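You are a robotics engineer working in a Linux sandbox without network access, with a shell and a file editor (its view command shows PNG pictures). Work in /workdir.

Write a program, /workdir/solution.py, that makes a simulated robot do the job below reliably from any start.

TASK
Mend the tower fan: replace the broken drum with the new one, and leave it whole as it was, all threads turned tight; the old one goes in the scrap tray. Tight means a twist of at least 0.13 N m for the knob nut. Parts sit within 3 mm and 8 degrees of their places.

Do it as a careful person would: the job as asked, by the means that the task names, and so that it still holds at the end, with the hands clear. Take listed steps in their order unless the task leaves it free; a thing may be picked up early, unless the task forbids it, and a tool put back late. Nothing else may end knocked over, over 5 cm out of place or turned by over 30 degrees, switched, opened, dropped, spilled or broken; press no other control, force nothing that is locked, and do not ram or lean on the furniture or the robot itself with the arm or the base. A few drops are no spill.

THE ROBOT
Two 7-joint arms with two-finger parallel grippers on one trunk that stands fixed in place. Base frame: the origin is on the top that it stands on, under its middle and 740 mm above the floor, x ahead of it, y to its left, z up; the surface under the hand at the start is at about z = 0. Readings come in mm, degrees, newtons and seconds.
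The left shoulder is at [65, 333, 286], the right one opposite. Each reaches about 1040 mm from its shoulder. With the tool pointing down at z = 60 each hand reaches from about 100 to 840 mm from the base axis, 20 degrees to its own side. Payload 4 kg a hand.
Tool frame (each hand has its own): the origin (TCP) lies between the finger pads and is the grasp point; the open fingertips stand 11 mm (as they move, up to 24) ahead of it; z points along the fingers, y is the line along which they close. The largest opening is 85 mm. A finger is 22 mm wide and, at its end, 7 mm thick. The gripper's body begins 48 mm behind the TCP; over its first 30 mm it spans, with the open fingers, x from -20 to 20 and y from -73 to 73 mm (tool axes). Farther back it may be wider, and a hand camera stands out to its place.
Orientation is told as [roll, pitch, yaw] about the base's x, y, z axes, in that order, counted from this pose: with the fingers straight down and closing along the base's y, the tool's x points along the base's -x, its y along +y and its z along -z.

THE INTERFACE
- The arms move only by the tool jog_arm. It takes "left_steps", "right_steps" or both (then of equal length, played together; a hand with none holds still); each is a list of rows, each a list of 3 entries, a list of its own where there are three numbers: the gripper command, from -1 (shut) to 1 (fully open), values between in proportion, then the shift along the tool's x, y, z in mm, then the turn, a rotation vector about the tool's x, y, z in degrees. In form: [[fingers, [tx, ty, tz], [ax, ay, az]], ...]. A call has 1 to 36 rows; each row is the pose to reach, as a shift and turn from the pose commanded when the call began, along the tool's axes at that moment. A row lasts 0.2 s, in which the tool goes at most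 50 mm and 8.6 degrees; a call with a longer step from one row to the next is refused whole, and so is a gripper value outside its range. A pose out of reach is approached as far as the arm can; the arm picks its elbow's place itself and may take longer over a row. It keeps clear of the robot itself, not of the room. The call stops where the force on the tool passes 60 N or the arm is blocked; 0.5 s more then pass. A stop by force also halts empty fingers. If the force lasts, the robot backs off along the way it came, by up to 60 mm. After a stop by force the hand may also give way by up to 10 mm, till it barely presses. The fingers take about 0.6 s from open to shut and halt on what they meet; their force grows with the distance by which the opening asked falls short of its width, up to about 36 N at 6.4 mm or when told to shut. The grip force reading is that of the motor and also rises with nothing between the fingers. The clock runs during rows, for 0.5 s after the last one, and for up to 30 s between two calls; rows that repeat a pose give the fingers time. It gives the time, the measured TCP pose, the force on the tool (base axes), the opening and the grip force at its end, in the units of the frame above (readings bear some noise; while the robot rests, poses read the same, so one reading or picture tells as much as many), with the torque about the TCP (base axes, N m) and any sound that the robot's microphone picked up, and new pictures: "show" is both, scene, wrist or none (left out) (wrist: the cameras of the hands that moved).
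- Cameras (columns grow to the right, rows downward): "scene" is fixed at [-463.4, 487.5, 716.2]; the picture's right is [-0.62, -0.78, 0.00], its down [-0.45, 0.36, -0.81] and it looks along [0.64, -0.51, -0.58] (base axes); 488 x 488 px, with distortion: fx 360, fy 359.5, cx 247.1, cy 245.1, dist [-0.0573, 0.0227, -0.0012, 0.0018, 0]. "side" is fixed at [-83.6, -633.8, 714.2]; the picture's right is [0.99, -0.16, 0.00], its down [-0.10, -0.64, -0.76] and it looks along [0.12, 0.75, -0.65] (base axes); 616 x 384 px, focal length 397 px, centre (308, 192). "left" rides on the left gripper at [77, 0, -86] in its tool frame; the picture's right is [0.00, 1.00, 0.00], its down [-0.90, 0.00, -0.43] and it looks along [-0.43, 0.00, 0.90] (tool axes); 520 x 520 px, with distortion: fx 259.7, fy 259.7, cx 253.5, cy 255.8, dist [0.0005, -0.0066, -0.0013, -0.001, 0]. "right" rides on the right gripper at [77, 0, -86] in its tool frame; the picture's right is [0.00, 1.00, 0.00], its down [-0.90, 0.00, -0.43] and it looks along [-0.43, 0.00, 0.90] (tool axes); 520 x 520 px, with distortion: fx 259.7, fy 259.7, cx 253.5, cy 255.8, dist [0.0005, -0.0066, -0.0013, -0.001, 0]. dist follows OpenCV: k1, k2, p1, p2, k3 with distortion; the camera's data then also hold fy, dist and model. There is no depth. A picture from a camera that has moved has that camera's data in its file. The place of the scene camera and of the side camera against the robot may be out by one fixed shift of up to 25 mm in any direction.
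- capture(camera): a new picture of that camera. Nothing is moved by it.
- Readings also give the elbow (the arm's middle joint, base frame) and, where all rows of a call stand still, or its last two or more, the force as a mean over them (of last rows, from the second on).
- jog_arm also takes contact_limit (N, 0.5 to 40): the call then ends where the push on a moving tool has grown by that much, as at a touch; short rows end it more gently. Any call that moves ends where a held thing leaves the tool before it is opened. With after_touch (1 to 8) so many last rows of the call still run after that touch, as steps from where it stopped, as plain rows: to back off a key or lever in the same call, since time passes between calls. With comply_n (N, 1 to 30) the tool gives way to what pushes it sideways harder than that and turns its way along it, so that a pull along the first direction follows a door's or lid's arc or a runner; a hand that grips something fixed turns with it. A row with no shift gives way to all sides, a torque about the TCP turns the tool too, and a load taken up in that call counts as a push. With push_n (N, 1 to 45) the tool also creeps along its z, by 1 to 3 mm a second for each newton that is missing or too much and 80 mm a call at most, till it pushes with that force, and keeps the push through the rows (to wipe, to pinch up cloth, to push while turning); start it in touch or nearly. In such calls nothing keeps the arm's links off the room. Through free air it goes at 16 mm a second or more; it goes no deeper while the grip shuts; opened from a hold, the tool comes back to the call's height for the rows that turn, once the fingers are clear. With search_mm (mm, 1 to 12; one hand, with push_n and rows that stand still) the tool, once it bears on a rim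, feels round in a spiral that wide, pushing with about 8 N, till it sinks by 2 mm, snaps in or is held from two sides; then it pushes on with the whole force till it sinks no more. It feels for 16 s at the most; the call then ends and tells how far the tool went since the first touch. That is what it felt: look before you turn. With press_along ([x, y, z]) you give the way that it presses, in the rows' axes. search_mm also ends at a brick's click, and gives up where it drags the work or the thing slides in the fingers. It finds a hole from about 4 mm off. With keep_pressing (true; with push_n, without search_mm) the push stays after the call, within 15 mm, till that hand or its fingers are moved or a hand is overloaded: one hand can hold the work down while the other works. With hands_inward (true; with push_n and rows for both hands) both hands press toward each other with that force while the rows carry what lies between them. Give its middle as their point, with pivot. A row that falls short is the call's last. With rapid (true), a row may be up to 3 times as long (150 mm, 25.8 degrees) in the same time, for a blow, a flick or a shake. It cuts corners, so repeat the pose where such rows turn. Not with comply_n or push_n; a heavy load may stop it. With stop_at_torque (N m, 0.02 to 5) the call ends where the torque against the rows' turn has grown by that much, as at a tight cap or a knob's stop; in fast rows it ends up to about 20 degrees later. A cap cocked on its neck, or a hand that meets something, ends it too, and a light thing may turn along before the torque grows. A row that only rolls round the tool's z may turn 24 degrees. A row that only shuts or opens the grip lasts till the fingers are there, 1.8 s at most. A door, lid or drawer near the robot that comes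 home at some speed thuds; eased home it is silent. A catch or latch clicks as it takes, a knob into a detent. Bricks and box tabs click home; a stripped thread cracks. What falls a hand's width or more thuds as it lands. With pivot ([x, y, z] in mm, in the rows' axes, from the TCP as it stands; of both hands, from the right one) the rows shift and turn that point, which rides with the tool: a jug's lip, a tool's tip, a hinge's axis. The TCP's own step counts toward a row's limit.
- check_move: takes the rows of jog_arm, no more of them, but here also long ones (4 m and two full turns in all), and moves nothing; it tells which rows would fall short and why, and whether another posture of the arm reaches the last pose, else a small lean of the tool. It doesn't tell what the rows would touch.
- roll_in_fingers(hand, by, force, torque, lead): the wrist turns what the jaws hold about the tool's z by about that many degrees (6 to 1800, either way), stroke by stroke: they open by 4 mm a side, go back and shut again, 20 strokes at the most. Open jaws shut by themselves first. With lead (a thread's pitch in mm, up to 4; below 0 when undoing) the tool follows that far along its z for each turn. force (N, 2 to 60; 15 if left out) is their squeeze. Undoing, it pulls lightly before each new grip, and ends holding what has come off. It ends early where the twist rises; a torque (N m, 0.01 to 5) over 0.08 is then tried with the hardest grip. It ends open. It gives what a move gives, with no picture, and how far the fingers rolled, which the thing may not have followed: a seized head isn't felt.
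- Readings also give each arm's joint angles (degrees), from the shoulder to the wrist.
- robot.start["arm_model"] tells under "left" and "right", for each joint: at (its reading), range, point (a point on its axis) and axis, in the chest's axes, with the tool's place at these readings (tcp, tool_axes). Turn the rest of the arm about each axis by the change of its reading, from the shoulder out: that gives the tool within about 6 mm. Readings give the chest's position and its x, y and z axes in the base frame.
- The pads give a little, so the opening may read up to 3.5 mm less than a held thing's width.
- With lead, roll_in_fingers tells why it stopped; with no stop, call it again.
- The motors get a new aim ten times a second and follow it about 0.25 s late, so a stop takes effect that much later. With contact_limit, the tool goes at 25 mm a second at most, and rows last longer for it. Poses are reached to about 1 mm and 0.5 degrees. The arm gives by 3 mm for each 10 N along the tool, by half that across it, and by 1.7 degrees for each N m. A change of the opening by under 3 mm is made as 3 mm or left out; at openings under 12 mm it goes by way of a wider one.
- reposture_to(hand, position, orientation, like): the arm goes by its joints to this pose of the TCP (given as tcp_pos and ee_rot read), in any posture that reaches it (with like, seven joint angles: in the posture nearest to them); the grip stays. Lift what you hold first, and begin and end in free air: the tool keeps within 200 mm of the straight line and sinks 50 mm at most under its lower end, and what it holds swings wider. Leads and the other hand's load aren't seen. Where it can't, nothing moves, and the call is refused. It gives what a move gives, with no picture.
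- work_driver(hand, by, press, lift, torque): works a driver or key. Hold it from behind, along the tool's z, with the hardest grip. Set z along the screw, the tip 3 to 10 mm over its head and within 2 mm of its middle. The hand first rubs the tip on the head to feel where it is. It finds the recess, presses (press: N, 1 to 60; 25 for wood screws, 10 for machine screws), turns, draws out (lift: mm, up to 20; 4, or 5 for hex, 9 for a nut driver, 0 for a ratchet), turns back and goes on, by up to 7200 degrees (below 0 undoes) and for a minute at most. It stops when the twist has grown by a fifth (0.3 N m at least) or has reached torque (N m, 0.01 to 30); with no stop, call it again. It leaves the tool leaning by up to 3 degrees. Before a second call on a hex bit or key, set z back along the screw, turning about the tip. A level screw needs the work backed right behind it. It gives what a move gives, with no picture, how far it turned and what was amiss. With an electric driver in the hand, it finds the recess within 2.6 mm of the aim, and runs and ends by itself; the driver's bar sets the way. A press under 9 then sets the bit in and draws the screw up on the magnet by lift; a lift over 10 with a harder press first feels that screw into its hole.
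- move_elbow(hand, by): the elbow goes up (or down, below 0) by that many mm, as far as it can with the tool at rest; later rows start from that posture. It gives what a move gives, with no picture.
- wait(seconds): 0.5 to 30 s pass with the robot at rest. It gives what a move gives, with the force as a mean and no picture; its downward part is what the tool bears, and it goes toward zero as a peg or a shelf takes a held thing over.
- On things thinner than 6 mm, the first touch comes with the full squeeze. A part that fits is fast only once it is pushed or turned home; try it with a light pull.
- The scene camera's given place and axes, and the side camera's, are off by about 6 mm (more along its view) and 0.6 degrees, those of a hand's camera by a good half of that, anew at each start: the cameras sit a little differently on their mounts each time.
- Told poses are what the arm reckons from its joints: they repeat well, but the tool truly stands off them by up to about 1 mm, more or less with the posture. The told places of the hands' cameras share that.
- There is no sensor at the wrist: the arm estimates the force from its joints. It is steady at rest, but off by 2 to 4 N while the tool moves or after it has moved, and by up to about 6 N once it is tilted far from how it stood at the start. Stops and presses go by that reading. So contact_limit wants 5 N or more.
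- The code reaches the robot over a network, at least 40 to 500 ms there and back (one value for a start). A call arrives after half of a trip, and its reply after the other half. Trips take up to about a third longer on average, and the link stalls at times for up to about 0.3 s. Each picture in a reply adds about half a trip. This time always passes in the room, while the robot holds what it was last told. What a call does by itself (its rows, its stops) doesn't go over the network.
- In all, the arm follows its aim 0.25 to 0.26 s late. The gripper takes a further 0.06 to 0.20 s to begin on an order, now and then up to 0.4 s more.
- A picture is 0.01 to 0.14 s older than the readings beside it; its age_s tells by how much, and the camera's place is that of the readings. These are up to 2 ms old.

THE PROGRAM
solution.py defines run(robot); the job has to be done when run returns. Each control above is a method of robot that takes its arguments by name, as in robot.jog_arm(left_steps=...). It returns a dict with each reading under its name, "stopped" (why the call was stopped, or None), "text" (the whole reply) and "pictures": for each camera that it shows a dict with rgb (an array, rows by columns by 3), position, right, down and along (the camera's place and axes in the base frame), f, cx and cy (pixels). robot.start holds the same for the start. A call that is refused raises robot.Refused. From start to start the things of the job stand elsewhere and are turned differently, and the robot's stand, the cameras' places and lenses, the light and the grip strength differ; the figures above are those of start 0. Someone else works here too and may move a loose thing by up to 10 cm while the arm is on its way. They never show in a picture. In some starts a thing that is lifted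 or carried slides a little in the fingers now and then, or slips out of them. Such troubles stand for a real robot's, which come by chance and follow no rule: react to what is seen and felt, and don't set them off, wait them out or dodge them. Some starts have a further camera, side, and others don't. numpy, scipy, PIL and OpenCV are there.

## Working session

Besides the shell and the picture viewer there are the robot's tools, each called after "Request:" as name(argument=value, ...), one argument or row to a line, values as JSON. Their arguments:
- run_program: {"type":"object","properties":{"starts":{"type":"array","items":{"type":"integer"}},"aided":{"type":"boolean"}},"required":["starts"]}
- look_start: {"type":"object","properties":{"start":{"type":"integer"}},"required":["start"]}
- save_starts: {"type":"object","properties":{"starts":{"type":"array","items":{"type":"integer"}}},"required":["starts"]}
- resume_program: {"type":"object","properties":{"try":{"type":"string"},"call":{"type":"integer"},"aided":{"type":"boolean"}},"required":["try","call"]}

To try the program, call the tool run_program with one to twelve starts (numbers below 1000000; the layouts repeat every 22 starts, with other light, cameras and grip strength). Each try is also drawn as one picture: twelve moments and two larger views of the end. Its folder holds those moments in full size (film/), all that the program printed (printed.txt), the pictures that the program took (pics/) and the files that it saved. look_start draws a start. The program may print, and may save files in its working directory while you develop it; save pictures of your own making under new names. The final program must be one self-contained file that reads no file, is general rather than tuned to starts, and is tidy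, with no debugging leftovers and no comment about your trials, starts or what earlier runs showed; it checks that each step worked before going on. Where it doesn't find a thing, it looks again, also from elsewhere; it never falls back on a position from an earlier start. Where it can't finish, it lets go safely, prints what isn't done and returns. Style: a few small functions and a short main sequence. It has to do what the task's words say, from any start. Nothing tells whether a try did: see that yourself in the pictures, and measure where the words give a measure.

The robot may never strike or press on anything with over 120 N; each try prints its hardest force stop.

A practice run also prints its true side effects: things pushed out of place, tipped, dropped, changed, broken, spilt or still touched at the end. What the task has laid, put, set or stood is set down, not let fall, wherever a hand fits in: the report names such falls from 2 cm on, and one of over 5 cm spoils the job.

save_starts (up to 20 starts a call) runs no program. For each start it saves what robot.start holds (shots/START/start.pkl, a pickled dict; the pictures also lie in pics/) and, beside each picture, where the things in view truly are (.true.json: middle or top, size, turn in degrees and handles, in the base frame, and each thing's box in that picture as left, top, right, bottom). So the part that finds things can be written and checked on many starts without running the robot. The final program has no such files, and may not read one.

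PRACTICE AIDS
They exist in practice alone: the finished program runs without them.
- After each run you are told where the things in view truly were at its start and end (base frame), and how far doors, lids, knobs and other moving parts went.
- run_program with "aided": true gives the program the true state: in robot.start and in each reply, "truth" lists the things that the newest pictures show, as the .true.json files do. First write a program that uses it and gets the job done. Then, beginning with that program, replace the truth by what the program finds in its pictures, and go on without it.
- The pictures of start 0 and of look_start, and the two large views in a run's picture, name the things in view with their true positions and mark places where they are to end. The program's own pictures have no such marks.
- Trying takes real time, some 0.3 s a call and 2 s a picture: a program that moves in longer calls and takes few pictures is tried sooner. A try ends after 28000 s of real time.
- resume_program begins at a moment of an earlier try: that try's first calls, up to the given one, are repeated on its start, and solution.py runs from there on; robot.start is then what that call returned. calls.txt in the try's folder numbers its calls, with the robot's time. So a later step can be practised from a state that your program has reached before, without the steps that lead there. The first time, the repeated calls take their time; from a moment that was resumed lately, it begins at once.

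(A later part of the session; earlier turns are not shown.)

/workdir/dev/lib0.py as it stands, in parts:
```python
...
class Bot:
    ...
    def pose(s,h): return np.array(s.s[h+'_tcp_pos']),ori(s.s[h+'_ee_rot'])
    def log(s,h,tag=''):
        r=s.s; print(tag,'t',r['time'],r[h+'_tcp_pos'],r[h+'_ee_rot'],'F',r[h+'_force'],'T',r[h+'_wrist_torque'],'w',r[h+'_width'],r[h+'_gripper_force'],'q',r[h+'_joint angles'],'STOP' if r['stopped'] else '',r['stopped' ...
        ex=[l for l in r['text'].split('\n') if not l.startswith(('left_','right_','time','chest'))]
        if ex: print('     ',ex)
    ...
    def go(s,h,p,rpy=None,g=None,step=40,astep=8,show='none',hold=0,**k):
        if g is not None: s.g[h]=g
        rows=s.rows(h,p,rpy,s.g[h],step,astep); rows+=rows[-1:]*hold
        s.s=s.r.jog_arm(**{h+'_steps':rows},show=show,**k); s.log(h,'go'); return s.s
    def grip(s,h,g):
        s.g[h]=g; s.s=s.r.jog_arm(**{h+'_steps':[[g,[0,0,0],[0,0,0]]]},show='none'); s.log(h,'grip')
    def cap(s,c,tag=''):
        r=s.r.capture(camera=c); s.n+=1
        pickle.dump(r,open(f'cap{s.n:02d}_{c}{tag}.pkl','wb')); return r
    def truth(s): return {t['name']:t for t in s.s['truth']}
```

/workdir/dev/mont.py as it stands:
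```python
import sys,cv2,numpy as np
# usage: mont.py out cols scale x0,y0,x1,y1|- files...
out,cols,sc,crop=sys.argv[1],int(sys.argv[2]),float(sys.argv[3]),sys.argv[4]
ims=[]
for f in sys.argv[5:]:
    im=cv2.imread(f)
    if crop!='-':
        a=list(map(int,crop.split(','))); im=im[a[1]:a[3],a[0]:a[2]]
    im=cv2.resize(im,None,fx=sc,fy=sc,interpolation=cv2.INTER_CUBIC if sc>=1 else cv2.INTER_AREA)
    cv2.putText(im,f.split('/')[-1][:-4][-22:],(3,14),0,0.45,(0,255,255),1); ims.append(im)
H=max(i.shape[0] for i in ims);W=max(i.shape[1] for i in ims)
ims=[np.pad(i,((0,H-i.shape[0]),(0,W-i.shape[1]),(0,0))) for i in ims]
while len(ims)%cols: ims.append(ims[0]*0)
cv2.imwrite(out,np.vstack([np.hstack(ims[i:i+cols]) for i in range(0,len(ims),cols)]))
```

```bash
cd /workdir; sed -i "s/if not l.startswith(('left_','right_','time','chest'))/if not l.startswith(('left_','right_','time','chest','left joints','right joints','stopped'))/" dev/lib0.py; cat >> dev/lib0.py <<'E'
def tr(b,h,*names):
    r=b.cap(h); b.s['truth']=r['truth']; T=b.truth()
    print('   TRUTH',b.n,[(n[-6:],T[n]['centre'],T[n]['yaw'],T[n]['tilt']) for n in names if n in T]); return T
def spin(b,h,by,dz,g,st=10,**k):
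    n=int(np.ceil(abs(by)/st))
    rows=[[g,[0,0,-dz*i/n],[0,0,-by*i/n]] for i in range(1,n+1)]
    b.s=b.r.jog_arm(**{h+'_steps':rows},show='none',**k); b.log(h,'spin')
E
cat > dev/e3.py <<'E'
def run(robot):
    b=Bot(robot); h='right'
    b.go('left',[380,420,400],[0,0,0])
    c=[254,89]; z=163.5
    b.go(h,c+[250],[0,0,-120],g=0.1)
    spin(b,h,-120,0,0.1)
    b.go(h,c+[z],[0,0,-240],step=30)
    for k in range(8):
        b.go(h,c+[z],[0,0,-240],hold=1)
        b.grip(h,-1)
        spin(b,h,270,0,-1,push_n=10)
        T=tr(b,h,'knob nut','tower fan foot','top plate')
        z0=T['knob nut']['centre'][2]
        p,_=b.pose(h)
        if k>=2:
            b.go(h,p+[0,0,7],None,step=4)
            T2=tr(b,h,'knob nut','tower fan foot')
            if T2['tower fan foot']['centre'][2]<75.5: break
            b.go(h,p,None,step=4)
        c=T['knob nut']['centre'][:2]
        z=T['knob nut']['foot_top_z'][0]+25.
        b.grip(h,0.1)
        spin(b,h,-270,0,0.1)
    b.go(h,p+[0,0,40],None)
    tr(b,h,'knob nut','tower fan foot')
E
cat dev/lib0.py dev/e3.py > solution.py
```

```text
(no output)
```

Request:
run_program(
  starts=[1],
  aided=true,
)

```text
start 1: the program ran to its end; ended at 60 s after 24 calls; force stops 0; side effects: tw knob is still touched; picture: runs/005_start1/film.png
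truly, at the start (base frame, mm): tower fan foot middle [254.0, 89.0, 74.0], turned -174.0 degrees; drum middle [217.0, -101.0, 45.0], turned -71.0 degrees; louvre sleeve middle [254.0, 89.0, 75.0], turned -174.0 degrees; top plate middle [254.0, 89.0, 131.0], turned -174.0 degrees; knob nut middle [254.0, 89.0, 147.0], turned -174.0 degrees; broken drum middle [254.0, 89.0, 76.0], turned -174.0 degrees; scrap tray top [74.0, -174.0, 4.0], turned -70.0 degrees; tower fan leaflet middle [487.0, 24.0, 133.0], turned -84.0 degrees; scrap tray middle [74.0, -174.0, 14.0], turned -70.0 degrees
truly, at the end (base frame, mm): tower fan foot middle [254.0, 91.0, 116.0], turned -173.0 degrees; drum middle [217.0, -101.0, 45.0], turned -71.0 degrees; louvre sleeve middle [254.0, 91.0, 117.0], turned -175.0 degrees; top plate middle [254.0, 91.0, 174.0], turned -105.0 degrees; knob nut middle [254.0, 91.0, 191.0], turned -86.0 degrees; broken drum middle [254.0, 91.0, 118.0], turned -173.0 degrees; scrap tray top [74.0, -174.0, 4.0], turned -70.0 degrees; tower fan leaflet middle [487.0, 24.0, 133.0], turned -84.0 degrees; scrap tray middle [74.0, -174.0, 14.0], turned -70.0 degrees
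, 37.9, -47.7, 94.9, 31.6, 61.3, 116.9]  
   TRUTH 1 [('ob nut', [254.0, 90.0, 148.0], 95.0, 0), ('n foot', [254.0, 90.0, 74.0], -174.0, 0), (' plate', [254.0, 90.0, 131.0], -174.0, 0)]
grip t 22.5 [254.4, 89.6, 163.4] [-0.1, -0.4, 29.9] F [0.7, -1.2, 1.5] T [0.07, 0.36, 0.16] w 46.8 0.0 q [35.7, 37.9, -47.7, 94.9, 31.6, 61.3, 116.9]  
spin t 28.5 [254.0, 89.6, 159.7] [0.0, 0.0, 119.7] F [2.8, 1.2, 6.4] T [-0.24, 0.72, -0.08] w 47.2 0.7 q [80.3, 30.3, 22.8, 96.9, -13.7, 55.6, -112.9]  
go t 29.6 [253.8, 90.1, 161.7] [0.1, 0.1, 120.1] F [1.9, 0.4, -0.5] T [-0.1, 0.4, -0.02] w 46.8 0.1 q [80.3, 30.2, 22.7, 96.5, -13.5, 56.1, -112.7]  
grip t 31.4 [253.8, 90.2, 162.2] [0.0, 0.0, 120.2] F [2.1, 0.4, -0.3] T [-0.13, 0.45, -0.06] w 32.0 25.7 q [80.3, 30.1, 22.7, 96.5, -13.5, 56.1, -112.7]  
spin t 39.1 [254.6, 90.1, 162.5] [-0.1, -0.5, 30.3] F [2.4, -3.9, 11.4] T [0.19, 0.27, 0.04] w 32.0 25.5 q [34.7, 38.8, -49.7, 94.9, 33.3, 61.8, 115.9]  
   TRUTH 2 [('ob nut', [254.0, 90.0, 148.0], 5.0, 0), ('n foot', [254.0, 90.0, 74.0], -174.0, 0), (' plate', [254.0, 90.0, 131.0], 42.0, 0)]
grip t 41.0 [254.6, 90.1, 162.5] [-0.1, -0.5, 30.3] F [1.0, -0.4, 0.0] T [0.14, 0.27, 0.07] w 46.8 0.0 q [34.7, 38.8, -49.7, 95.0, 33.3, 61.8, 115.9]  
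spin t 47.1 [254.4, 90.5, 159.9] [0.0, 0.1, 120.3] F [1.7, 0.2, 5.8] T [-0.15, 0.61, 0.03] w 47.2 1.1 q [78.1, 30.1, 19.5, 96.5, -11.7, 55.4, -114.1]  
go t 48.2 [253.0, 89.7, 161.6] [0.0, 0.0, 120.0] F [1.5, 0.2, -3.1] T [0.17, 0.42, 0.01] w 46.8 0.0 q [78.3, 29.8, 19.6, 96.6, -11.7, 55.6, -114.6]  
grip t 50.0 [253.5, 90.0, 162.1] [-0.2, -0.2, 120.0] F [3.0, 2.3, -2.6] T [0.09, 0.38, 0.02] w 32.0 26.2 q [78.3, 29.6, 19.6, 96.8, -11.7, 55.3, -114.5]  
spin t 57.7 [253.8, 90.7, 162.2] [0.2, -0.4, 30.0] F [1.9, 0.8, 8.1] T [-0.11, 0.27, -0.06] w 32.0 25.6 q [33.4, 39.8, -52.3, 95.0, 35.0, 62.5, 114.1]  
   TRUTH 3 [('ob nut', [253.0, 91.0, 149.0], -86.0, 0), ('n foot', [253.0, 91.0, 74.0], -173.0, 0), (' plate', [254.0, 91.0, 131.0], -105.0, 0)]
go t 59.0 [252.6, 88.6, 162.3] [-0.1, 0.2, 30.0] F [0.4, 0.5, -5.3] T [-0.23, 0.34, 0.05] w 32.0 25.4 q [33.4, 40.0, -52.3, 94.7, 34.7, 63.2, 114.3]  
   TRUTH 4 [('ob nut', [252.0, 89.0, 149.0], -86.0, 0), ('n foot', [252.0, 88.0, 74.0], -173.0, 0)]
go t 60.1 [254.1, 91.6, 203.8] [0.0, 0.1, 29.9] F [0.6, -0.9, -6.1] T [0.14, 0.35, 0.02] w 32.0 25.6 q [32.4, 37.4, -54.5, 90.5, 31.9, 69.0, 116.8]  
   TRUTH 5 [('ob nut', [254.0, 91.0, 191.0], -86.0, 0), ('n foot', [254.0, 91.0, 116.0], -173.0, 0)]
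```

```bash
cd /workdir; cat $(ls -d runs/* | tail -1)/printed.txt
```

```text
go t 2.5 [380.4, 419.7, 400.0] [0.0, 0.0, 0.0] F [-0.1, -0.6, 0.2] T [-0.02, 0.07, -0.06] w 85.2 0.1 q [-77.4, 29.7, -101.1, 85.4, 29.5, 99.6, 160.1]  
go t 6.1 [254.2, 89.6, 249.9] [0.0, -0.2, -120.0] F [2.1, 1.1, 0.4] T [-0.2, 0.32, 0.15] w 47.2 0.0 q [65.8, 23.7, 1.2, 87.1, -0.5, 69.4, -4.5]  
spin t 9.2 [254.0, 89.2, 249.7] [0.0, -0.1, 119.9] F [1.4, 0.0, 0.0] T [-0.08, 0.41, 0.04] w 47.2 0.1 q [83.4, 24.6, 27.4, 88.1, -11.9, 70.2, -114.2]  
go t 10.5 [254.5, 88.1, 164.0] [0.1, -0.1, 120.1] F [2.1, -0.5, -0.4] T [0.01, 0.37, 0.08] w 47.2 0.1 q [81.6, 30.1, 25.1, 96.8, -15.0, 56.5, -111.1]  
go t 11.6 [254.0, 89.6, 163.0] [-0.1, 0.4, 120.1] F [2.6, -0.4, -1.5] T [0.09, 0.37, 0.01] w 47.2 0.0 q [82.2, 30.4, 25.3, 96.5, -14.6, 56.5, -111.8]  
grip t 12.8 [253.5, 89.5, 163.2] [-0.2, 0.4, 120.1] F [1.6, -0.5, -1.3] T [0.15, 0.37, -0.01] w 32.0 25.8 q [82.3, 30.3, 25.3, 96.6, -14.5, 56.4, -111.9]  
spin t 20.5 [254.4, 89.7, 163.5] [-0.1, -0.4, 29.9] F [-0.2, -3.6, 11.0] T [0.12, 0.32, 0.13] w 32.0 26.2 q [35.7, 37.9, -47.7, 94.9, 31.6, 61.3, 116.9]  
   TRUTH 1 [('ob nut', [254.0, 90.0, 148.0], 95.0, 0), ('n foot', [254.0, 90.0, 74.0], -174.0, 0), (' plate', [254.0, 90.0, 131.0], -174.0, 0)]
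grip t 22.5 [254.4, 89.6, 163.4] [-0.1, -0.4, 29.9] F [0.7, -1.2, 1.5] T [0.07, 0.36, 0.16] w 46.8 0.0 q [35.7, 37.9, -47.7, 94.9, 31.6, 61.3, 116.9]  
spin t 28.5 [254.0, 89.6, 159.7] [0.0, 0.0, 119.7] F [2.8, 1.2, 6.4] T [-0.24, 0.72, -0.08] w 47.2 0.7 q [80.3, 30.3, 22.8, 96.9, -13.7, 55.6, -112.9]  
go t 29.6 [253.8, 90.1, 161.7] [0.1, 0.1, 120.1] F [1.9, 0.4, -0.5] T [-0.1, 0.4, -0.02] w 46.8 0.1 q [80.3, 30.2, 22.7, 96.5, -13.5, 56.1, -112.7]  
grip t 31.4 [253.8, 90.2, 162.2] [0.0, 0.0, 120.2] F [2.1, 0.4, -0.3] T [-0.13, 0.45, -0.06] w 32.0 25.7 q [80.3, 30.1, 22.7, 96.5, -13.5, 56.1, -112.7]  
spin t 39.1 [254.6, 90.1, 162.5] [-0.1, -0.5, 30.3] F [2.4, -3.9, 11.4] T [0.19, 0.27, 0.04] w 32.0 25.5 q [34.7, 38.8, -49.7, 94.9, 33.3, 61.8, 115.9]  
   TRUTH 2 [('ob nut', [254.0, 90.0, 148.0], 5.0, 0), ('n foot', [254.0, 90.0, 74.0], -174.0, 0), (' plate', [254.0, 90.0, 131.0], 42.0, 0)]
grip t 41.0 [254.6, 90.1, 162.5] [-0.1, -0.5, 30.3] F [1.0, -0.4, 0.0] T [0.14, 0.27, 0.07] w 46.8 0.0 q [34.7, 38.8, -49.7, 95.0, 33.3, 61.8, 115.9]  
spin t 47.1 [254.4, 90.5, 159.9] [0.0, 0.1, 120.3] F [1.7, 0.2, 5.8] T [-0.15, 0.61, 0.03] w 47.2 1.1 q [78.1, 30.1, 19.5, 96.5, -11.7, 55.4, -114.1]  
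go t 48.2 [253.0, 89.7, 161.6] [0.0, 0.0, 120.0] F [1.5, 0.2, -3.1] T [0.17, 0.42, 0.01] w 46.8 0.0 q [78.3, 29.8, 19.6, 96.6, -11.7, 55.6, -114.6]  
grip t 50.0 [253.5, 90.0, 162.1] [-0.2, -0.2, 120.0] F [3.0, 2.3, -2.6] T [0.09, 0.38, 0.02] w 32.0 26.2 q [78.3, 29.6, 19.6, 96.8, -11.7, 55.3, -114.5]  
spin t 57.7 [253.8, 90.7, 162.2] [0.2, -0.4, 30.0] F [1.9, 0.8, 8.1] T [-0.11, 0.27, -0.06] w 32.0 25.6 q [33.4, 39.8, -52.3, 95.0, 35.0, 62.5, 114.1]  
   TRUTH 3 [('ob nut', [253.0, 91.0, 149.0], -86.0, 0), ('n foot', [253.0, 91.0, 74.0], -173.0, 0), (' plate', [254.0, 91.0, 131.0], -105.0, 0)]
go t 59.0 [252.6, 88.6, 162.3] [-0.1, 0.2, 30.0] F [0.4, 0.5, -5.3] T [-0.23, 0.34, 0.05] w 32.0 25.4 q [33.4, 40.0, -52.3, 94.7, 34.7, 63.2, 114.3]  
   TRUTH 4 [('ob nut', [252.0, 89.0, 149.0], -86.0, 0), ('n foot', [252.0, 88.0, 74.0], -173.0, 0)]
go t 60.1 [254.1, 91.6, 203.8] [0.0, 0.1, 29.9] F [0.6, -0.9, -6.1] T [0.14, 0.35, 0.02] w 32.0 25.6 q [32.4, 37.4, -54.5, 90.5, 31.9, 69.0, 116.8]  
   TRUTH 5 [('ob nut', [254.0, 91.0, 191.0], -86.0, 0), ('n foot', [254.0, 91.0, 116.0], -173.0, 0)]
```

```bash
cd /workdir; cat > dev/e4.py <<'E'
def run(robot):
    b=Bot(robot); h='right'; b.g[h]=-1
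    def rel(dz,by=0,g=None,st=13,**k):
        if g is not None: b.g[h]=g
        n=int(max(1,np.ceil(abs(by)/st),np.ceil(abs(dz)/10)))
        rows=[[b.g[h],[0,0,-dz*i/n],[0,0,-by*i/n]] for i in range(1,n+1)]
        b.s=robot.jog_arm(right_steps=rows,show='none',**k); b.log(h,'rel')
    rel(-41)
    for k in range(12):
        b.grip(h,0.1)
        rel(165.-b.pose(h)[0][2])
        rel(0,-300)
        T=tr(b,h,'knob nut','tower fan foot','top plate')
        rel(T['knob nut']['foot_top_z'][0]+26.-b.pose(h)[0][2])
        b.grip(h,-1)
        rel(0.8,300)
        rel(6)
        T=tr(b,h,'knob nut','tower fan foot','top plate')
        if T['knob nut']['centre'][2]-T['tower fan foot']['centre'][2]>75.5+0.85*(k+1)+3: break
        rel(-6)
    rel(30)
    tr(b,h,'knob nut','tower fan foot')
E
cat dev/lib0.py dev/e4.py > solution.py
```

```text
(no output)
```

Request:
resume_program(
  try="runs/005_start1",
  call=24,
  aided=true,
)

```text
start 1: the program ran to its end; ended at 151 s after 52 calls; force stops 0; side effects: tw knob is still touched; picture: runs/006_start1/film.png
truly, at the start (base frame, mm): tower fan foot middle [254.0, 89.0, 74.0], turned -174.0 degrees; drum middle [217.0, -101.0, 45.0], turned -71.0 degrees; louvre sleeve middle [254.0, 89.0, 75.0], turned -174.0 degrees; top plate middle [254.0, 89.0, 131.0], turned -174.0 degrees; knob nut middle [254.0, 89.0, 147.0], turned -174.0 degrees; broken drum middle [254.0, 89.0, 76.0], turned -174.0 degrees; scrap tray top [74.0, -174.0, 4.0], turned -70.0 degrees; tower fan leaflet middle [487.0, 24.0, 133.0], turned -84.0 degrees; scrap tray middle [74.0, -174.0, 14.0], turned -70.0 degrees
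truly, at the end (base frame, mm): tower fan foot middle [255.0, 90.0, 74.0], turned -157.0 degrees; drum middle [217.0, -101.0, 45.0], turned -71.0 degrees; louvre sleeve middle [255.0, 90.0, 75.0], turned -158.0 degrees; top plate middle [255.0, 90.0, 131.0], turned -89.0 degrees; knob nut middle [256.0, 93.0, 190.0], turned -27.0 degrees; broken drum middle [255.0, 90.0, 76.0], turned -157.0 degrees; scrap tray top [74.0, -174.0, 4.0], turned -70.0 degrees; tower fan leaflet middle [487.0, 24.0, 133.0], turned -84.0 degrees; scrap tray middle [74.0, -174.0, 14.0], turned -70.0 degrees
169.6] [-0.2, -0.1, 89.9] F [-0.9, 1.6, 0.5] T [-0.31, 0.06, 0.13] w 46.8 0.0 q [82.4, 29.9, 25.8, 95.9, -14.8, 57.4, -141.7]  
grip t 125.1 [255.0, 91.2, 169.3] [-0.2, -0.1, 89.9] F [0.6, 1.6, 1.2] T [-0.34, 0.11, 0.11] w 32.0 25.7 q [82.3, 30.0, 25.8, 95.9, -14.8, 57.4, -141.6]  
rel t 130.6 [254.1, 91.8, 170.1] [-0.3, -0.1, 30.0] F [0.2, 1.2, -1.7] T [-0.33, 0.13, -0.09] w 32.0 26.3 q [34.9, 38.5, -49.9, 93.6, 32.6, 63.5, 116.2]  
rel t 131.5 [254.4, 90.9, 173.6] [0.1, 0.1, 30.0] F [0.6, 1.4, -7.0] T [-0.18, 0.3, -0.09] w 32.0 25.8 q [34.3, 38.3, -50.4, 93.5, 32.1, 63.7, 116.8]  
   TRUTH 8 [('ob nut', [255.0, 91.0, 156.0], 33.0, 1), ('n foot', [254.0, 92.0, 78.0], -168.0, 1), (' plate', [254.0, 91.0, 135.0], -99.0, 1)]
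rel t 132.8 [254.2, 92.3, 170.2] [0.0, -0.1, 30.0] F [-0.1, 2.8, 0.2] T [-0.21, 0.15, -0.05] w 32.0 25.5 q [34.6, 38.6, -50.1, 93.6, 32.4, 63.3, 116.4]  
grip t 133.8 [254.7, 91.0, 170.2] [0.0, -0.1, 30.0] F [1.5, 1.3, 0.1] T [-0.11, 0.25, 0.12] w 47.2 0.0 q [34.4, 38.5, -50.1, 93.9, 32.4, 63.2, 116.5]  
rel t 134.7 [254.3, 91.0, 164.9] [0.0, 0.0, 30.0] F [1.5, 0.2, -0.1] T [0.13, 0.25, 0.17] w 46.8 0.0 q [34.6, 38.9, -49.9, 94.3, 32.8, 62.5, 116.2]  
rel t 140.1 [253.8, 91.5, 164.4] [-0.3, 0.1, 89.8] F [1.1, 0.7, 1.3] T [-0.08, 0.34, -0.07] w 47.2 0.1 q [83.8, 30.7, 27.8, 96.3, -16.2, 57.0, -140.7]  
   TRUTH 9 [('ob nut', [254.0, 94.0, 152.0], 33.0, 0), ('n foot', [254.0, 94.0, 74.0], -168.0, 0), (' plate', [254.0, 94.0, 131.0], -99.0, 0)]
rel t 141.3 [254.2, 91.5, 170.6] [-0.3, 0.0, 90.1] F [1.7, 1.8, 0.5] T [-0.35, 0.46, -0.1] w 47.2 0.1 q [83.9, 30.2, 27.9, 95.8, -15.8, 57.8, -140.7]  
grip t 142.6 [254.1, 91.4, 170.2] [-0.3, 0.1, 90.1] F [1.6, 1.8, 0.6] T [-0.32, 0.47, -0.11] w 31.2 26.1 q [83.9, 30.2, 27.9, 95.8, -15.8, 57.8, -140.7]  
rel t 148.1 [254.3, 90.6, 171.6] [-0.2, 0.0, 30.0] F [-1.2, -1.3, -1.2] T [-0.28, 0.13, 0.11] w 31.2 26.2 q [35.0, 38.1, -49.3, 93.6, 31.7, 63.4, 117.0]  
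rel t 149.0 [254.0, 91.7, 177.4] [-0.1, -0.2, 30.1] F [0.5, -1.2, -0.8] T [0.23, 0.16, 0.08] w 31.2 26.0 q [34.9, 37.6, -49.5, 93.2, 31.4, 63.9, 117.2]  
   TRUTH 10 [('ob nut', [256.0, 93.0, 160.0], -27.0, 0), ('n foot', [255.0, 90.0, 74.0], -157.0, 0), (' plate', [255.0, 90.0, 131.0], -89.0, 0)]
rel t 150.6 [254.3, 91.4, 207.4] [-0.1, -0.2, 30.0] F [2.3, -1.9, 0.1] T [0.33, 0.41, 0.13] w 31.2 26.0 q [34.1, 35.6, -51.0, 90.4, 29.4, 68.2, 119.0]  
   TRUTH 11 [('ob nut', [256.0, 93.0, 190.0], -27.0, 0), ('n foot', [255.0, 90.0, 74.0], -157.0, 0)]
```

```bash
cd /workdir; cut -c1-135 $(ls -d runs/* | tail -1)/printed.txt
```

```text
rel t 62.0 [254.4, 91.2, 162.9] [0.0, 0.1, 29.9] F [2.6, -0.9, -5.1] T [0.18, 0.52, -0.03] w 32.0 25.2 q [33.5, 40.1, -52.3, 94.2, 34.7
grip t 63.3 [253.9, 91.4, 163.1] [0.0, 0.1, 29.9] F [2.5, -1.5, 0.0] T [0.21, 0.52, -0.04] w 46.8 0.1 q [33.6, 40.2, -52.3, 94.2, 34.7,
rel t 64.2 [254.8, 91.0, 165.1] [0.0, 0.1, 29.9] F [1.9, -0.4, -0.8] T [-0.02, 0.36, 0.0] w 46.8 0.0 q [33.3, 40.0, -52.4, 94.1, 34.6, 
rel t 69.7 [253.6, 91.0, 164.7] [-0.2, -0.1, 89.8] F [0.9, 0.1, -0.9] T [-0.05, 0.11, 0.06] w 46.8 0.0 q [81.5, 30.1, 24.3, 96.4, -14.2
   TRUTH 1 [('ob nut', [254.0, 92.0, 149.0], -86.0, 0), ('n foot', [254.0, 92.0, 74.0], -173.0, 0), (' plate', [255.0, 92.0, 131.0], -1
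rel t 70.8 [253.7, 91.3, 167.5] [-0.2, -0.2, 90.1] F [0.7, 0.0, -0.4] T [-0.01, 0.09, 0.05] w 46.8 0.0 q [81.4, 29.8, 24.3, 96.2, -14.1
grip t 72.6 [253.8, 91.2, 167.3] [-0.1, -0.2, 90.1] F [0.6, -0.1, -0.3] T [0.03, 0.08, 0.05] w 32.0 26.0 q [81.4, 29.9, 24.2, 96.2, -14
rel t 78.0 [253.7, 91.3, 168.0] [-0.5, 0.0, 30.2] F [-0.9, -0.4, 0.8] T [0.05, -0.12, -0.05] w 32.0 25.5 q [34.1, 39.6, -51.9, 93.6, 34
rel t 78.9 [254.1, 90.9, 172.4] [-0.4, 0.0, 30.1] F [0.0, -1.4, -4.7] T [0.16, 0.18, 0.02] w 32.0 25.6 q [33.7, 39.2, -52.2, 93.4, 33.9
   TRUTH 2 [('ob nut', [254.0, 91.0, 154.0], -146.0, 0), ('n foot', [254.0, 92.0, 78.0], -173.0, 0), (' plate', [255.0, 91.0, 136.0], -
rel t 80.0 [253.4, 91.6, 167.9] [-0.5, -0.1, 30.1] F [1.6, -0.4, -1.1] T [0.0, 0.48, 0.09] w 32.0 26.1 q [34.2, 39.6, -51.9, 93.6, 34.3
grip t 81.1 [254.5, 91.3, 168.3] [0.0, 0.1, 30.1] F [1.8, -0.5, 0.3] T [0.14, 0.5, 0.03] w 47.2 0.1 q [33.5, 39.6, -52.1, 93.8, 34.1, 6
rel t 82.0 [254.4, 91.3, 164.8] [-0.1, 0.1, 30.1] F [1.7, -0.7, 0.8] T [0.18, 0.37, 0.05] w 46.8 0.0 q [33.6, 39.9, -52.0, 94.0, 34.3, 
rel t 87.5 [254.4, 91.2, 164.8] [-0.2, -0.1, 89.7] F [1.3, -0.3, -0.9] T [0.08, 0.24, 0.09] w 47.2 0.1 q [81.7, 30.1, 24.7, 96.4, -14.4
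   TRUTH 3 [('ob nut', [254.0, 92.0, 150.0], -146.0, 0), ('n foot', [254.0, 92.0, 74.0], -174.0, 0), (' plate', [255.0, 92.0, 131.0], -
rel t 88.7 [254.6, 90.9, 168.1] [-0.2, -0.2, 90.0] F [0.3, -0.7, -1.2] T [0.22, 0.08, 0.08] w 47.2 0.0 q [81.7, 29.8, 24.7, 96.1, -14.2
grip t 90.0 [254.1, 90.9, 167.9] [-0.2, -0.1, 90.0] F [-0.8, -0.9, -0.8] T [0.21, 0.07, 0.08] w 31.2 25.8 q [81.7, 29.8, 24.7, 96.2, -1
rel t 95.5 [254.0, 90.7, 168.8] [-0.3, -0.2, 30.0] F [1.9, -1.4, -1.0] T [0.0, 0.45, 0.01] w 31.2 26.0 q [33.9, 39.2, -51.7, 94.0, 34.0
rel t 96.3 [254.9, 91.6, 173.4] [-0.1, -0.4, 29.9] F [1.2, 0.5, -6.6] T [-0.01, 0.22, 0.15] w 31.2 26.0 q [33.7, 38.8, -51.9, 93.6, 33.
   TRUTH 4 [('ob nut', [256.0, 92.0, 155.0], 154.0, 0), ('n foot', [256.0, 93.0, 78.0], -174.0, 0), (' plate', [256.0, 92.0, 136.0], -1
rel t 97.5 [254.4, 91.7, 169.0] [-0.2, -0.4, 29.9] F [2.1, 1.2, -2.1] T [-0.12, 0.25, 0.0] w 31.2 25.5 q [34.0, 39.1, -51.6, 94.0, 34.0
grip t 98.6 [254.2, 91.5, 169.0] [-0.3, 0.0, 29.9] F [1.1, 0.3, -0.5] T [-0.12, 0.28, -0.06] w 46.8 0.0 q [34.0, 39.4, -51.6, 93.6, 33.
rel t 99.5 [254.3, 91.4, 164.5] [-0.3, 0.1, 29.9] F [0.7, -0.2, 0.8] T [-0.02, 0.3, 0.0] w 46.8 0.1 q [34.1, 39.8, -51.4, 93.9, 34.1, 6
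rel t 104.9 [254.2, 91.2, 164.9] [-0.1, 0.1, 89.9] F [-0.5, -0.6, -0.5] T [0.08, -0.04, 0.09] w 46.8 0.1 q [81.9, 30.3, 25.0, 96.2, -14
   TRUTH 5 [('ob nut', [255.0, 92.0, 151.0], 154.0, 0), ('n foot', [255.0, 92.0, 74.0], -174.0, 0), (' plate', [256.0, 92.0, 131.0], -1
rel t 106.0 [254.4, 91.1, 168.3] [-0.1, 0.1, 90.1] F [0.3, -1.6, -1.0] T [0.29, 0.08, 0.04] w 46.8 0.1 q [81.8, 30.0, 24.9, 95.9, -14.4
grip t 107.8 [255.1, 91.2, 168.0] [0.0, 0.1, 90.1] F [1.2, -1.7, -1.1] T [0.36, 0.14, 0.11] w 32.0 25.9 q [81.7, 30.1, 24.9, 95.8, -14.
rel t 113.3 [254.6, 91.4, 168.8] [-0.1, -0.2, 29.9] F [0.0, -1.9, 2.2] T [0.19, 0.15, 0.02] w 32.0 26.0 q [34.3, 38.9, -50.7, 93.9, 33.
rel t 114.1 [254.9, 91.1, 173.2] [-0.1, -0.1, 29.9] F [1.0, -0.6, -3.4] T [0.06, 0.22, -0.04] w 32.0 25.8 q [34.0, 38.6, -51.0, 93.5, 3
   TRUTH 6 [('ob nut', [255.0, 92.0, 156.0], 93.0, 0), ('n foot', [255.0, 92.0, 78.0], -169.0, 0), (' plate', [255.0, 91.0, 136.0], -10
rel t 115.3 [254.8, 91.2, 168.9] [-0.1, -0.1, 29.9] F [1.7, -2.5, 0.0] T [0.08, 0.48, 0.05] w 32.0 25.6 q [34.2, 38.9, -50.7, 93.9, 33.
grip t 116.4 [254.1, 91.9, 168.8] [-0.1, -0.1, 29.9] F [1.9, -1.6, 1.6] T [0.13, 0.48, 0.06] w 46.8 0.0 q [34.4, 38.9, -50.7, 93.8, 33.
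rel t 117.2 [254.7, 92.0, 164.8] [-0.1, -0.1, 29.9] F [1.6, -0.5, 1.5] T [-0.02, 0.42, 0.14] w 46.8 0.0 q [34.4, 39.2, -50.5, 94.1, 33.
rel t 122.7 [254.3, 91.0, 164.8] [-0.2, 0.0, 89.7] F [-0.7, 2.1, 1.0] T [-0.2, 0.15, 0.09] w 46.8 0.1 q [82.3, 30.3, 25.7, 96.3, -15.0,
   TRUTH 7 [('ob nut', [256.0, 92.0, 152.0], 93.0, 0), ('n foot', [256.0, 92.0, 74.0], -169.0, 0), (' plate', [255.0, 91.0, 131.0], -10
rel t 123.8 [254.5, 91.4, 169.6] [-0.2, -0.1, 89.9] F [-0.9, 1.6, 0.5] T [-0.31, 0.06, 0.13] w 46.8 0.0 q [82.4, 29.9, 25.8, 95.9, -14.
grip t 125.1 [255.0, 91.2, 169.3] [-0.2, -0.1, 89.9] F [0.6, 1.6, 1.2] T [-0.34, 0.11, 0.11] w 32.0 25.7 q [82.3, 30.0, 25.8, 95.9, -14
rel t 130.6 [254.1, 91.8, 170.1] [-0.3, -0.1, 30.0] F [0.2, 1.2, -1.7] T [-0.33, 0.13, -0.09] w 32.0 26.3 q [34.9, 38.5, -49.9, 93.6, 3
rel t 131.5 [254.4, 90.9, 173.6] [0.1, 0.1, 30.0] F [0.6, 1.4, -7.0] T [-0.18, 0.3, -0.09] w 32.0 25.8 q [34.3, 38.3, -50.4, 93.5, 32.1
   TRUTH 8 [('ob nut', [255.0, 91.0, 156.0], 33.0, 1), ('n foot', [254.0, 92.0, 78.0], -168.0, 1), (' plate', [254.0, 91.0, 135.0], -99
rel t 132.8 [254.2, 92.3, 170.2] [0.0, -0.1, 30.0] F [-0.1, 2.8, 0.2] T [-0.21, 0.15, -0.05] w 32.0 25.5 q [34.6, 38.6, -50.1, 93.6, 32
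grip t 133.8 [254.7, 91.0, 170.2] [0.0, -0.1, 30.0] F [1.5, 1.3, 0.1] T [-0.11, 0.25, 0.12] w 47.2 0.0 q [34.4, 38.5, -50.1, 93.9, 32.4
rel t 134.7 [254.3, 91.0, 164.9] [0.0, 0.0, 30.0] F [1.5, 0.2, -0.1] T [0.13, 0.25, 0.17] w 46.8 0.0 q [34.6, 38.9, -49.9, 94.3, 32.8, 
rel t 140.1 [253.8, 91.5, 164.4] [-0.3, 0.1, 89.8] F [1.1, 0.7, 1.3] T [-0.08, 0.34, -0.07] w 47.2 0.1 q [83.8, 30.7, 27.8, 96.3, -16.2
   TRUTH 9 [('ob nut', [254.0, 94.0, 152.0], 33.0, 0), ('n foot', [254.0, 94.0, 74.0], -168.0, 0), (' plate', [254.0, 94.0, 131.0], -99
rel t 141.3 [254.2, 91.5, 170.6] [-0.3, 0.0, 90.1] F [1.7, 1.8, 0.5] T [-0.35, 0.46, -0.1] w 47.2 0.1 q [83.9, 30.2, 27.9, 95.8, -15.8,
grip t 142.6 [254.1, 91.4, 170.2] [-0.3, 0.1, 90.1] F [1.6, 1.8, 0.6] T [-0.32, 0.47, -0.11] w 31.2 26.1 q [83.9, 30.2, 27.9, 95.8, -15
rel t 148.1 [254.3, 90.6, 171.6] [-0.2, 0.0, 30.0] F [-1.2, -1.3, -1.2] T [-0.28, 0.13, 0.11] w 31.2 26.2 q [35.0, 38.1, -49.3, 93.6, 3
rel t 149.0 [254.0, 91.7, 177.4] [-0.1, -0.2, 30.1] F [0.5, -1.2, -0.8] T [0.23, 0.16, 0.08] w 31.2 26.0 q [34.9, 37.6, -49.5, 93.2, 31
   TRUTH 10 [('ob nut', [256.0, 93.0, 160.0], -27.0, 0), ('n foot', [255.0, 90.0, 74.0], -157.0, 0), (' plate', [255.0, 90.0, 131.0], -
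rel t 150.6 [254.3, 91.4, 207.4] [-0.1, -0.2, 30.0] F [2.3, -1.9, 0.1] T [0.33, 0.41, 0.13] w 31.2 26.0 q [34.1, 35.6, -51.0, 90.4, 29.
   TRUTH 11 [('ob nut', [256.0, 93.0, 190.0], -27.0, 0), ('n foot', [255.0, 90.0, 74.0], -157.0, 0)]
```

```bash
cd /workdir; tail -3 runs/006_start1/calls.txt; cat > dev/e5.py <<'E'
def run(robot):
    b=Bot(robot); h='right'; b.g[h]=-1
    def fine(p,rpy=None,**k):
        for i in range(3):
            b.go(h,p,rpy,**k)
            if np.linalg.norm(b.pose(h)[0]-p)<0.6: break
    Y=[0,0,0]
    # park knob
    b.go(h,[330,-150,200],Y)
    T=tr(b,h,'knob nut'); k=np.array(T['knob nut']['centre']); off=b.pose(h)[0][2]-T['knob nut']['foot_top_z'][0]
    b.go(h,[330,-150,off+6],Y)
    b.go(h,[330,-150,off-4],Y,step=3,contact_limit=6)
    b.grip(h,0.1)
    b.go(h,[330,-150,70],Y,g=1); tr(b,h,'knob nut')
    b.go(h,[330,-150,200],Y)
    b.go(h,[255,90,200],Y); T=tr(b,h,'top plate')
    # servo test
    for i in range(3):
        b.s=robot.wait(seconds=0.5); b.log(h,'wait')
    for d in ([0.5,0,0],[0.5,0,0],[0.5,0,0],[-0.5,0,0],[-0.5,0,0],[-0.5,0,0],[0,0.5,0],[0,0.5,0],[0,-0.5,0],[0,-0.5,0],[0,0,0],[0,0,0]):
        b.s=robot.jog_arm(right_steps=[[1,d,[0,0,0]]],show='none'); b.log(h,str(d))
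    b.go(h,[255,90,165],Y); tr(b,h,'top plate')
    fine([255,90,148.],Y); tr(b,h,'top plate')
    b.grip(h,-1); tr(b,h,'top plate','louvre sleeve')
    b.go(h,[255,90,200],Y,step=15); T=tr(b,h,'top plate','louvre sleeve')
    b.go(h,[330,-70,200],Y)
    b.go(h,[330,-70,32],Y)
    b.go(h,[330,-70,20],Y,step=3,contact_limit=6)
    b.grip(h,1); tr(b,h,'top plate')
    b.go(h,[330,-70,70],Y); tr(b,h,'top plate')
    b.go(h,[330,-70,200],Y)
    b.go(h,[255,90,180],Y); tr(b,h,'louvre sleeve')
    fine([255,90,120.],Y); tr(b,h,'louvre sleeve')
    b.grip(h,-1); tr(b,h,'louvre sleeve')
    b.go(h,[255,90,140],Y,step=10); tr(b,h,'louvre sleeve','tower fan foot')
    b.go(h,[255,90,265],Y,step=20); tr(b,h,'louvre sleeve','tower fan foot')
    b.go(h,[140,30,265],Y)
    b.go(h,[140,30,105],Y)
    b.go(h,[140,30,92],Y,step=3,contact_limit=6)
    b.grip(h,1); tr(b,h,'louvre sleeve')
    b.go(h,[140,30,170],Y); tr(b,h,'louvre sleeve')
    b.go(h,[255,90,180],Y); tr(b,h,'broken drum')
    b.go(h,[255,90,180],[0,0,-100]); tr(b,h,'broken drum')
    fine([255,90,122.],[0,0,-100]); tr(b,h,'broken drum')
    b.grip(h,-1); tr(b,h,'broken drum')
    b.go(h,[255,90,255],None,step=20); tr(b,h,'broken drum','tower fan foot')
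E
cat dev/lib0.py dev/e5.py > solution.py; P=runs/006_start1/pics; python3 dev/mont.py /tmp/b.png 2 2.5 150,120,370,380 $(ls $P/*right.png | tail -2)
```

```text
74 149.2 s capture
75 150.6 s jog_arm
76 150.8 s capture
```

View /tmp/b.png

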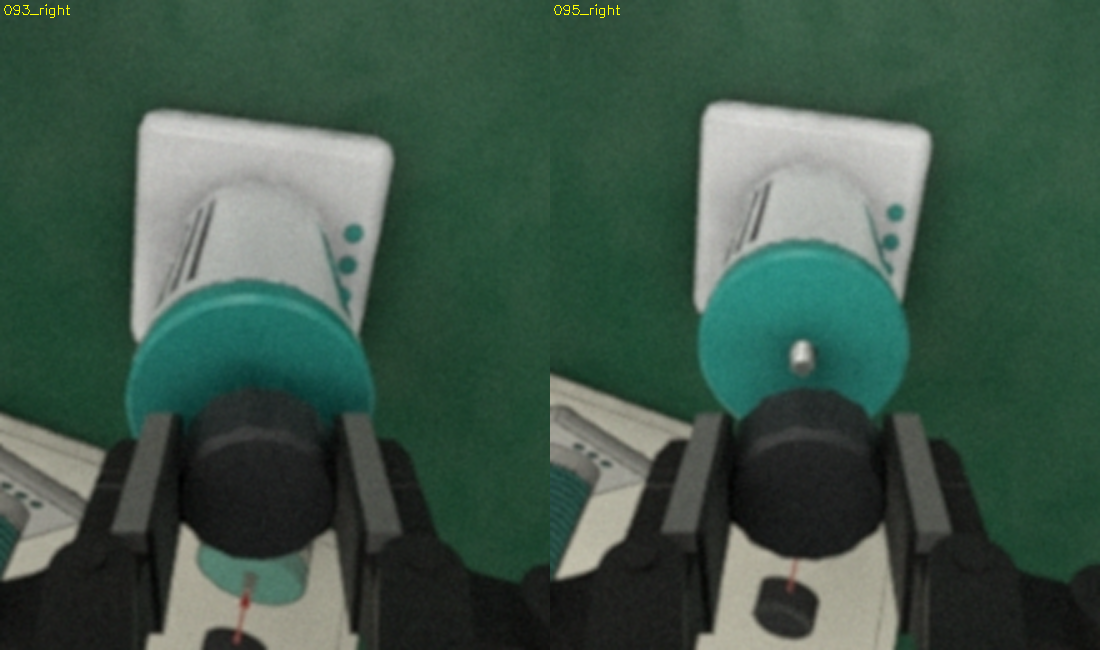

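Request:
resume_program(
  try="runs/006_start1",
  call=76,
  aided=true,
)

```text
start 1: the program ran to its end; ended at 224 s after 70 calls; force stops 0; side effects: tw old is still touched; picture: runs/007_start1/film.png
truly, at the start (base frame, mm): tower fan foot middle [254.0, 89.0, 74.0], turned -174.0 degrees; drum middle [217.0, -101.0, 45.0], turned -71.0 degrees; louvre sleeve middle [254.0, 89.0, 75.0], turned -174.0 degrees; top plate middle [254.0, 89.0, 131.0], turned -174.0 degrees; knob nut middle [254.0, 89.0, 147.0], turned -174.0 degrees; broken drum middle [254.0, 89.0, 76.0], turned -174.0 degrees; scrap tray top [74.0, -174.0, 4.0], turned -70.0 degrees; tower fan leaflet middle [487.0, 24.0, 133.0], turned -84.0 degrees; scrap tray middle [74.0, -174.0, 14.0], turned -70.0 degrees
truly, at the end (base frame, mm): tower fan foot middle [255.0, 90.0, 74.0], turned -157.0 degrees; drum middle [217.0, -101.0, 45.0], turned -71.0 degrees; louvre sleeve middle [141.0, 31.0, 53.0], turned -159.0 degrees; top plate middle [331.0, -69.0, 7.0], turned -89.0 degrees; knob nut middle [333.0, -150.0, 9.0], turned -57.0 degrees; broken drum middle [255.0, 89.0, 208.0], turned -157.0 degrees; scrap tray top [74.0, -174.0, 4.0], turned -70.0 degrees; tower fan leaflet middle [487.0, 24.0, 133.0], turned -84.0 degrees; scrap tray middle [74.0, -174.0, 14.0], turned -70.0 degrees
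[255.0, 91.0, 220.0], -158.0, 1), ('n foot', [255.0, 90.0, 74.0], -157.0, 0)]
go t 205.0 [139.0, 30.5, 264.7] [-0.2, -0.1, -0.1] F [0.3, -0.4, -0.7] T [0.08, 0.14, 0.05] w 57.5 25.8 q [36.1, 18.6, -54.2, 100.8, 16.2, 69.1, 85.1]  
go t 206.6 [140.3, 30.1, 105.0] [0.1, 0.0, -0.1] F [1.1, -0.3, -0.7] T [0.08, 0.32, 0.16] w 57.5 25.8 q [46.8, 32.6, -42.7, 116.7, 32.6, 42.8, 70.3]  
go t 208.2 [140.8, 30.4, 98.5] [0.0, -0.1, -0.1] F [1.5, -0.6, -1.1] T [-0.02, 0.41, -0.01] w 57.5 25.7 q [47.4, 33.4, -41.9, 117.0, 33.4, 41.9, 69.5] STOP stopped in row 5 (right hand): the force on the tool changed by as much as was asked; the commanded pose now lies on the row's line, as far along as the tool got
grip t 209.5 [140.8, 30.4, 98.5] [0.0, -0.1, -0.2] F [1.5, -0.5, -1.3] T [-0.05, 0.42, -0.03] w 85.2 0.1 q [47.4, 33.4, -41.9, 117.0, 33.4, 41.9, 69.5]  
   TRUTH 15 [('sleeve', [141.0, 31.0, 53.0], -159.0, 0)]
go t 210.8 [139.3, 29.7, 170.2] [0.2, -0.1, 0.4] F [-0.6, -1.2, -2.1] T [0.07, 0.03, 0.03] w 85.2 0.0 q [41.0, 26.2, -49.6, 111.8, 24.9, 53.1, 77.3]  
   TRUTH 16 [('sleeve', [141.0, 31.0, 53.0], -159.0, 0)]
go t 212.6 [255.9, 89.8, 178.7] [0.0, 0.4, -0.1] F [1.6, -0.1, -1.0] T [0.04, 0.32, 0.01] w 85.2 0.2 q [35.8, 36.3, -46.4, 93.1, 28.3, 63.2, 90.2]  
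   TRUTH 17 [('n drum', [255.0, 90.0, 76.0], -157.0, 0)]
go t 216.1 [254.7, 90.0, 180.8] [0.4, -0.2, -100.1] F [1.6, -1.6, -1.5] T [0.25, 0.5, 0.08] w 85.2 0.1 q [51.8, 29.7, -20.3, 93.6, 12.1, 58.9, 4.1]  
   TRUTH 18 [('n drum', [255.0, 90.0, 76.0], -157.0, 0)]
go t 217.4 [253.5, 90.1, 121.0] [-0.1, -0.1, -99.9] F [1.4, 0.1, -0.6] T [-0.05, 0.37, 0.1] w 85.2 0.1 q [52.5, 34.6, -19.1, 98.3, 14.0, 49.6, 2.6]  
go t 218.3 [256.0, 91.0, 122.7] [-0.1, 0.1, -99.9] F [0.9, -0.5, -0.6] T [0.0, 0.36, 0.11] w 85.2 0.0 q [52.2, 34.6, -19.1, 97.9, 14.0, 49.8, 2.9]  
go t 219.2 [254.8, 89.5, 121.7] [-0.1, 0.0, -99.9] F [1.9, -0.2, 0.7] T [-0.11, 0.49, 0.15] w 85.2 0.0 q [52.3, 34.4, -19.1, 98.3, 14.0, 49.6, 2.8]  
   TRUTH 19 [('n drum', [255.0, 90.0, 76.0], -157.0, 0)]
grip t 221.3 [254.8, 89.7, 122.1] [-0.1, 0.0, -99.9] F [2.0, -0.2, 0.9] T [-0.12, 0.47, 0.15] w 42.0 25.6 q [52.3, 34.4, -19.1, 98.3, 14.0, 49.6, 2.8]  
   TRUTH 20 [('n drum', [255.0, 90.0, 76.0], -157.0, 0)]
go t 223.7 [255.0, 89.2, 254.9] [-0.1, 0.0, -99.9] F [1.7, 0.4, -0.5] T [-0.17, 0.36, 0.01] w 42.0 25.6 q [50.2, 25.2, -22.0, 86.0, 9.6, 70.7, 6.6]  
   TRUTH 21 [('n drum', [255.0, 89.0, 209.0], -157.0, 0), ('n foot', [255.0, 90.0, 74.0], -157.0, 0)]
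```

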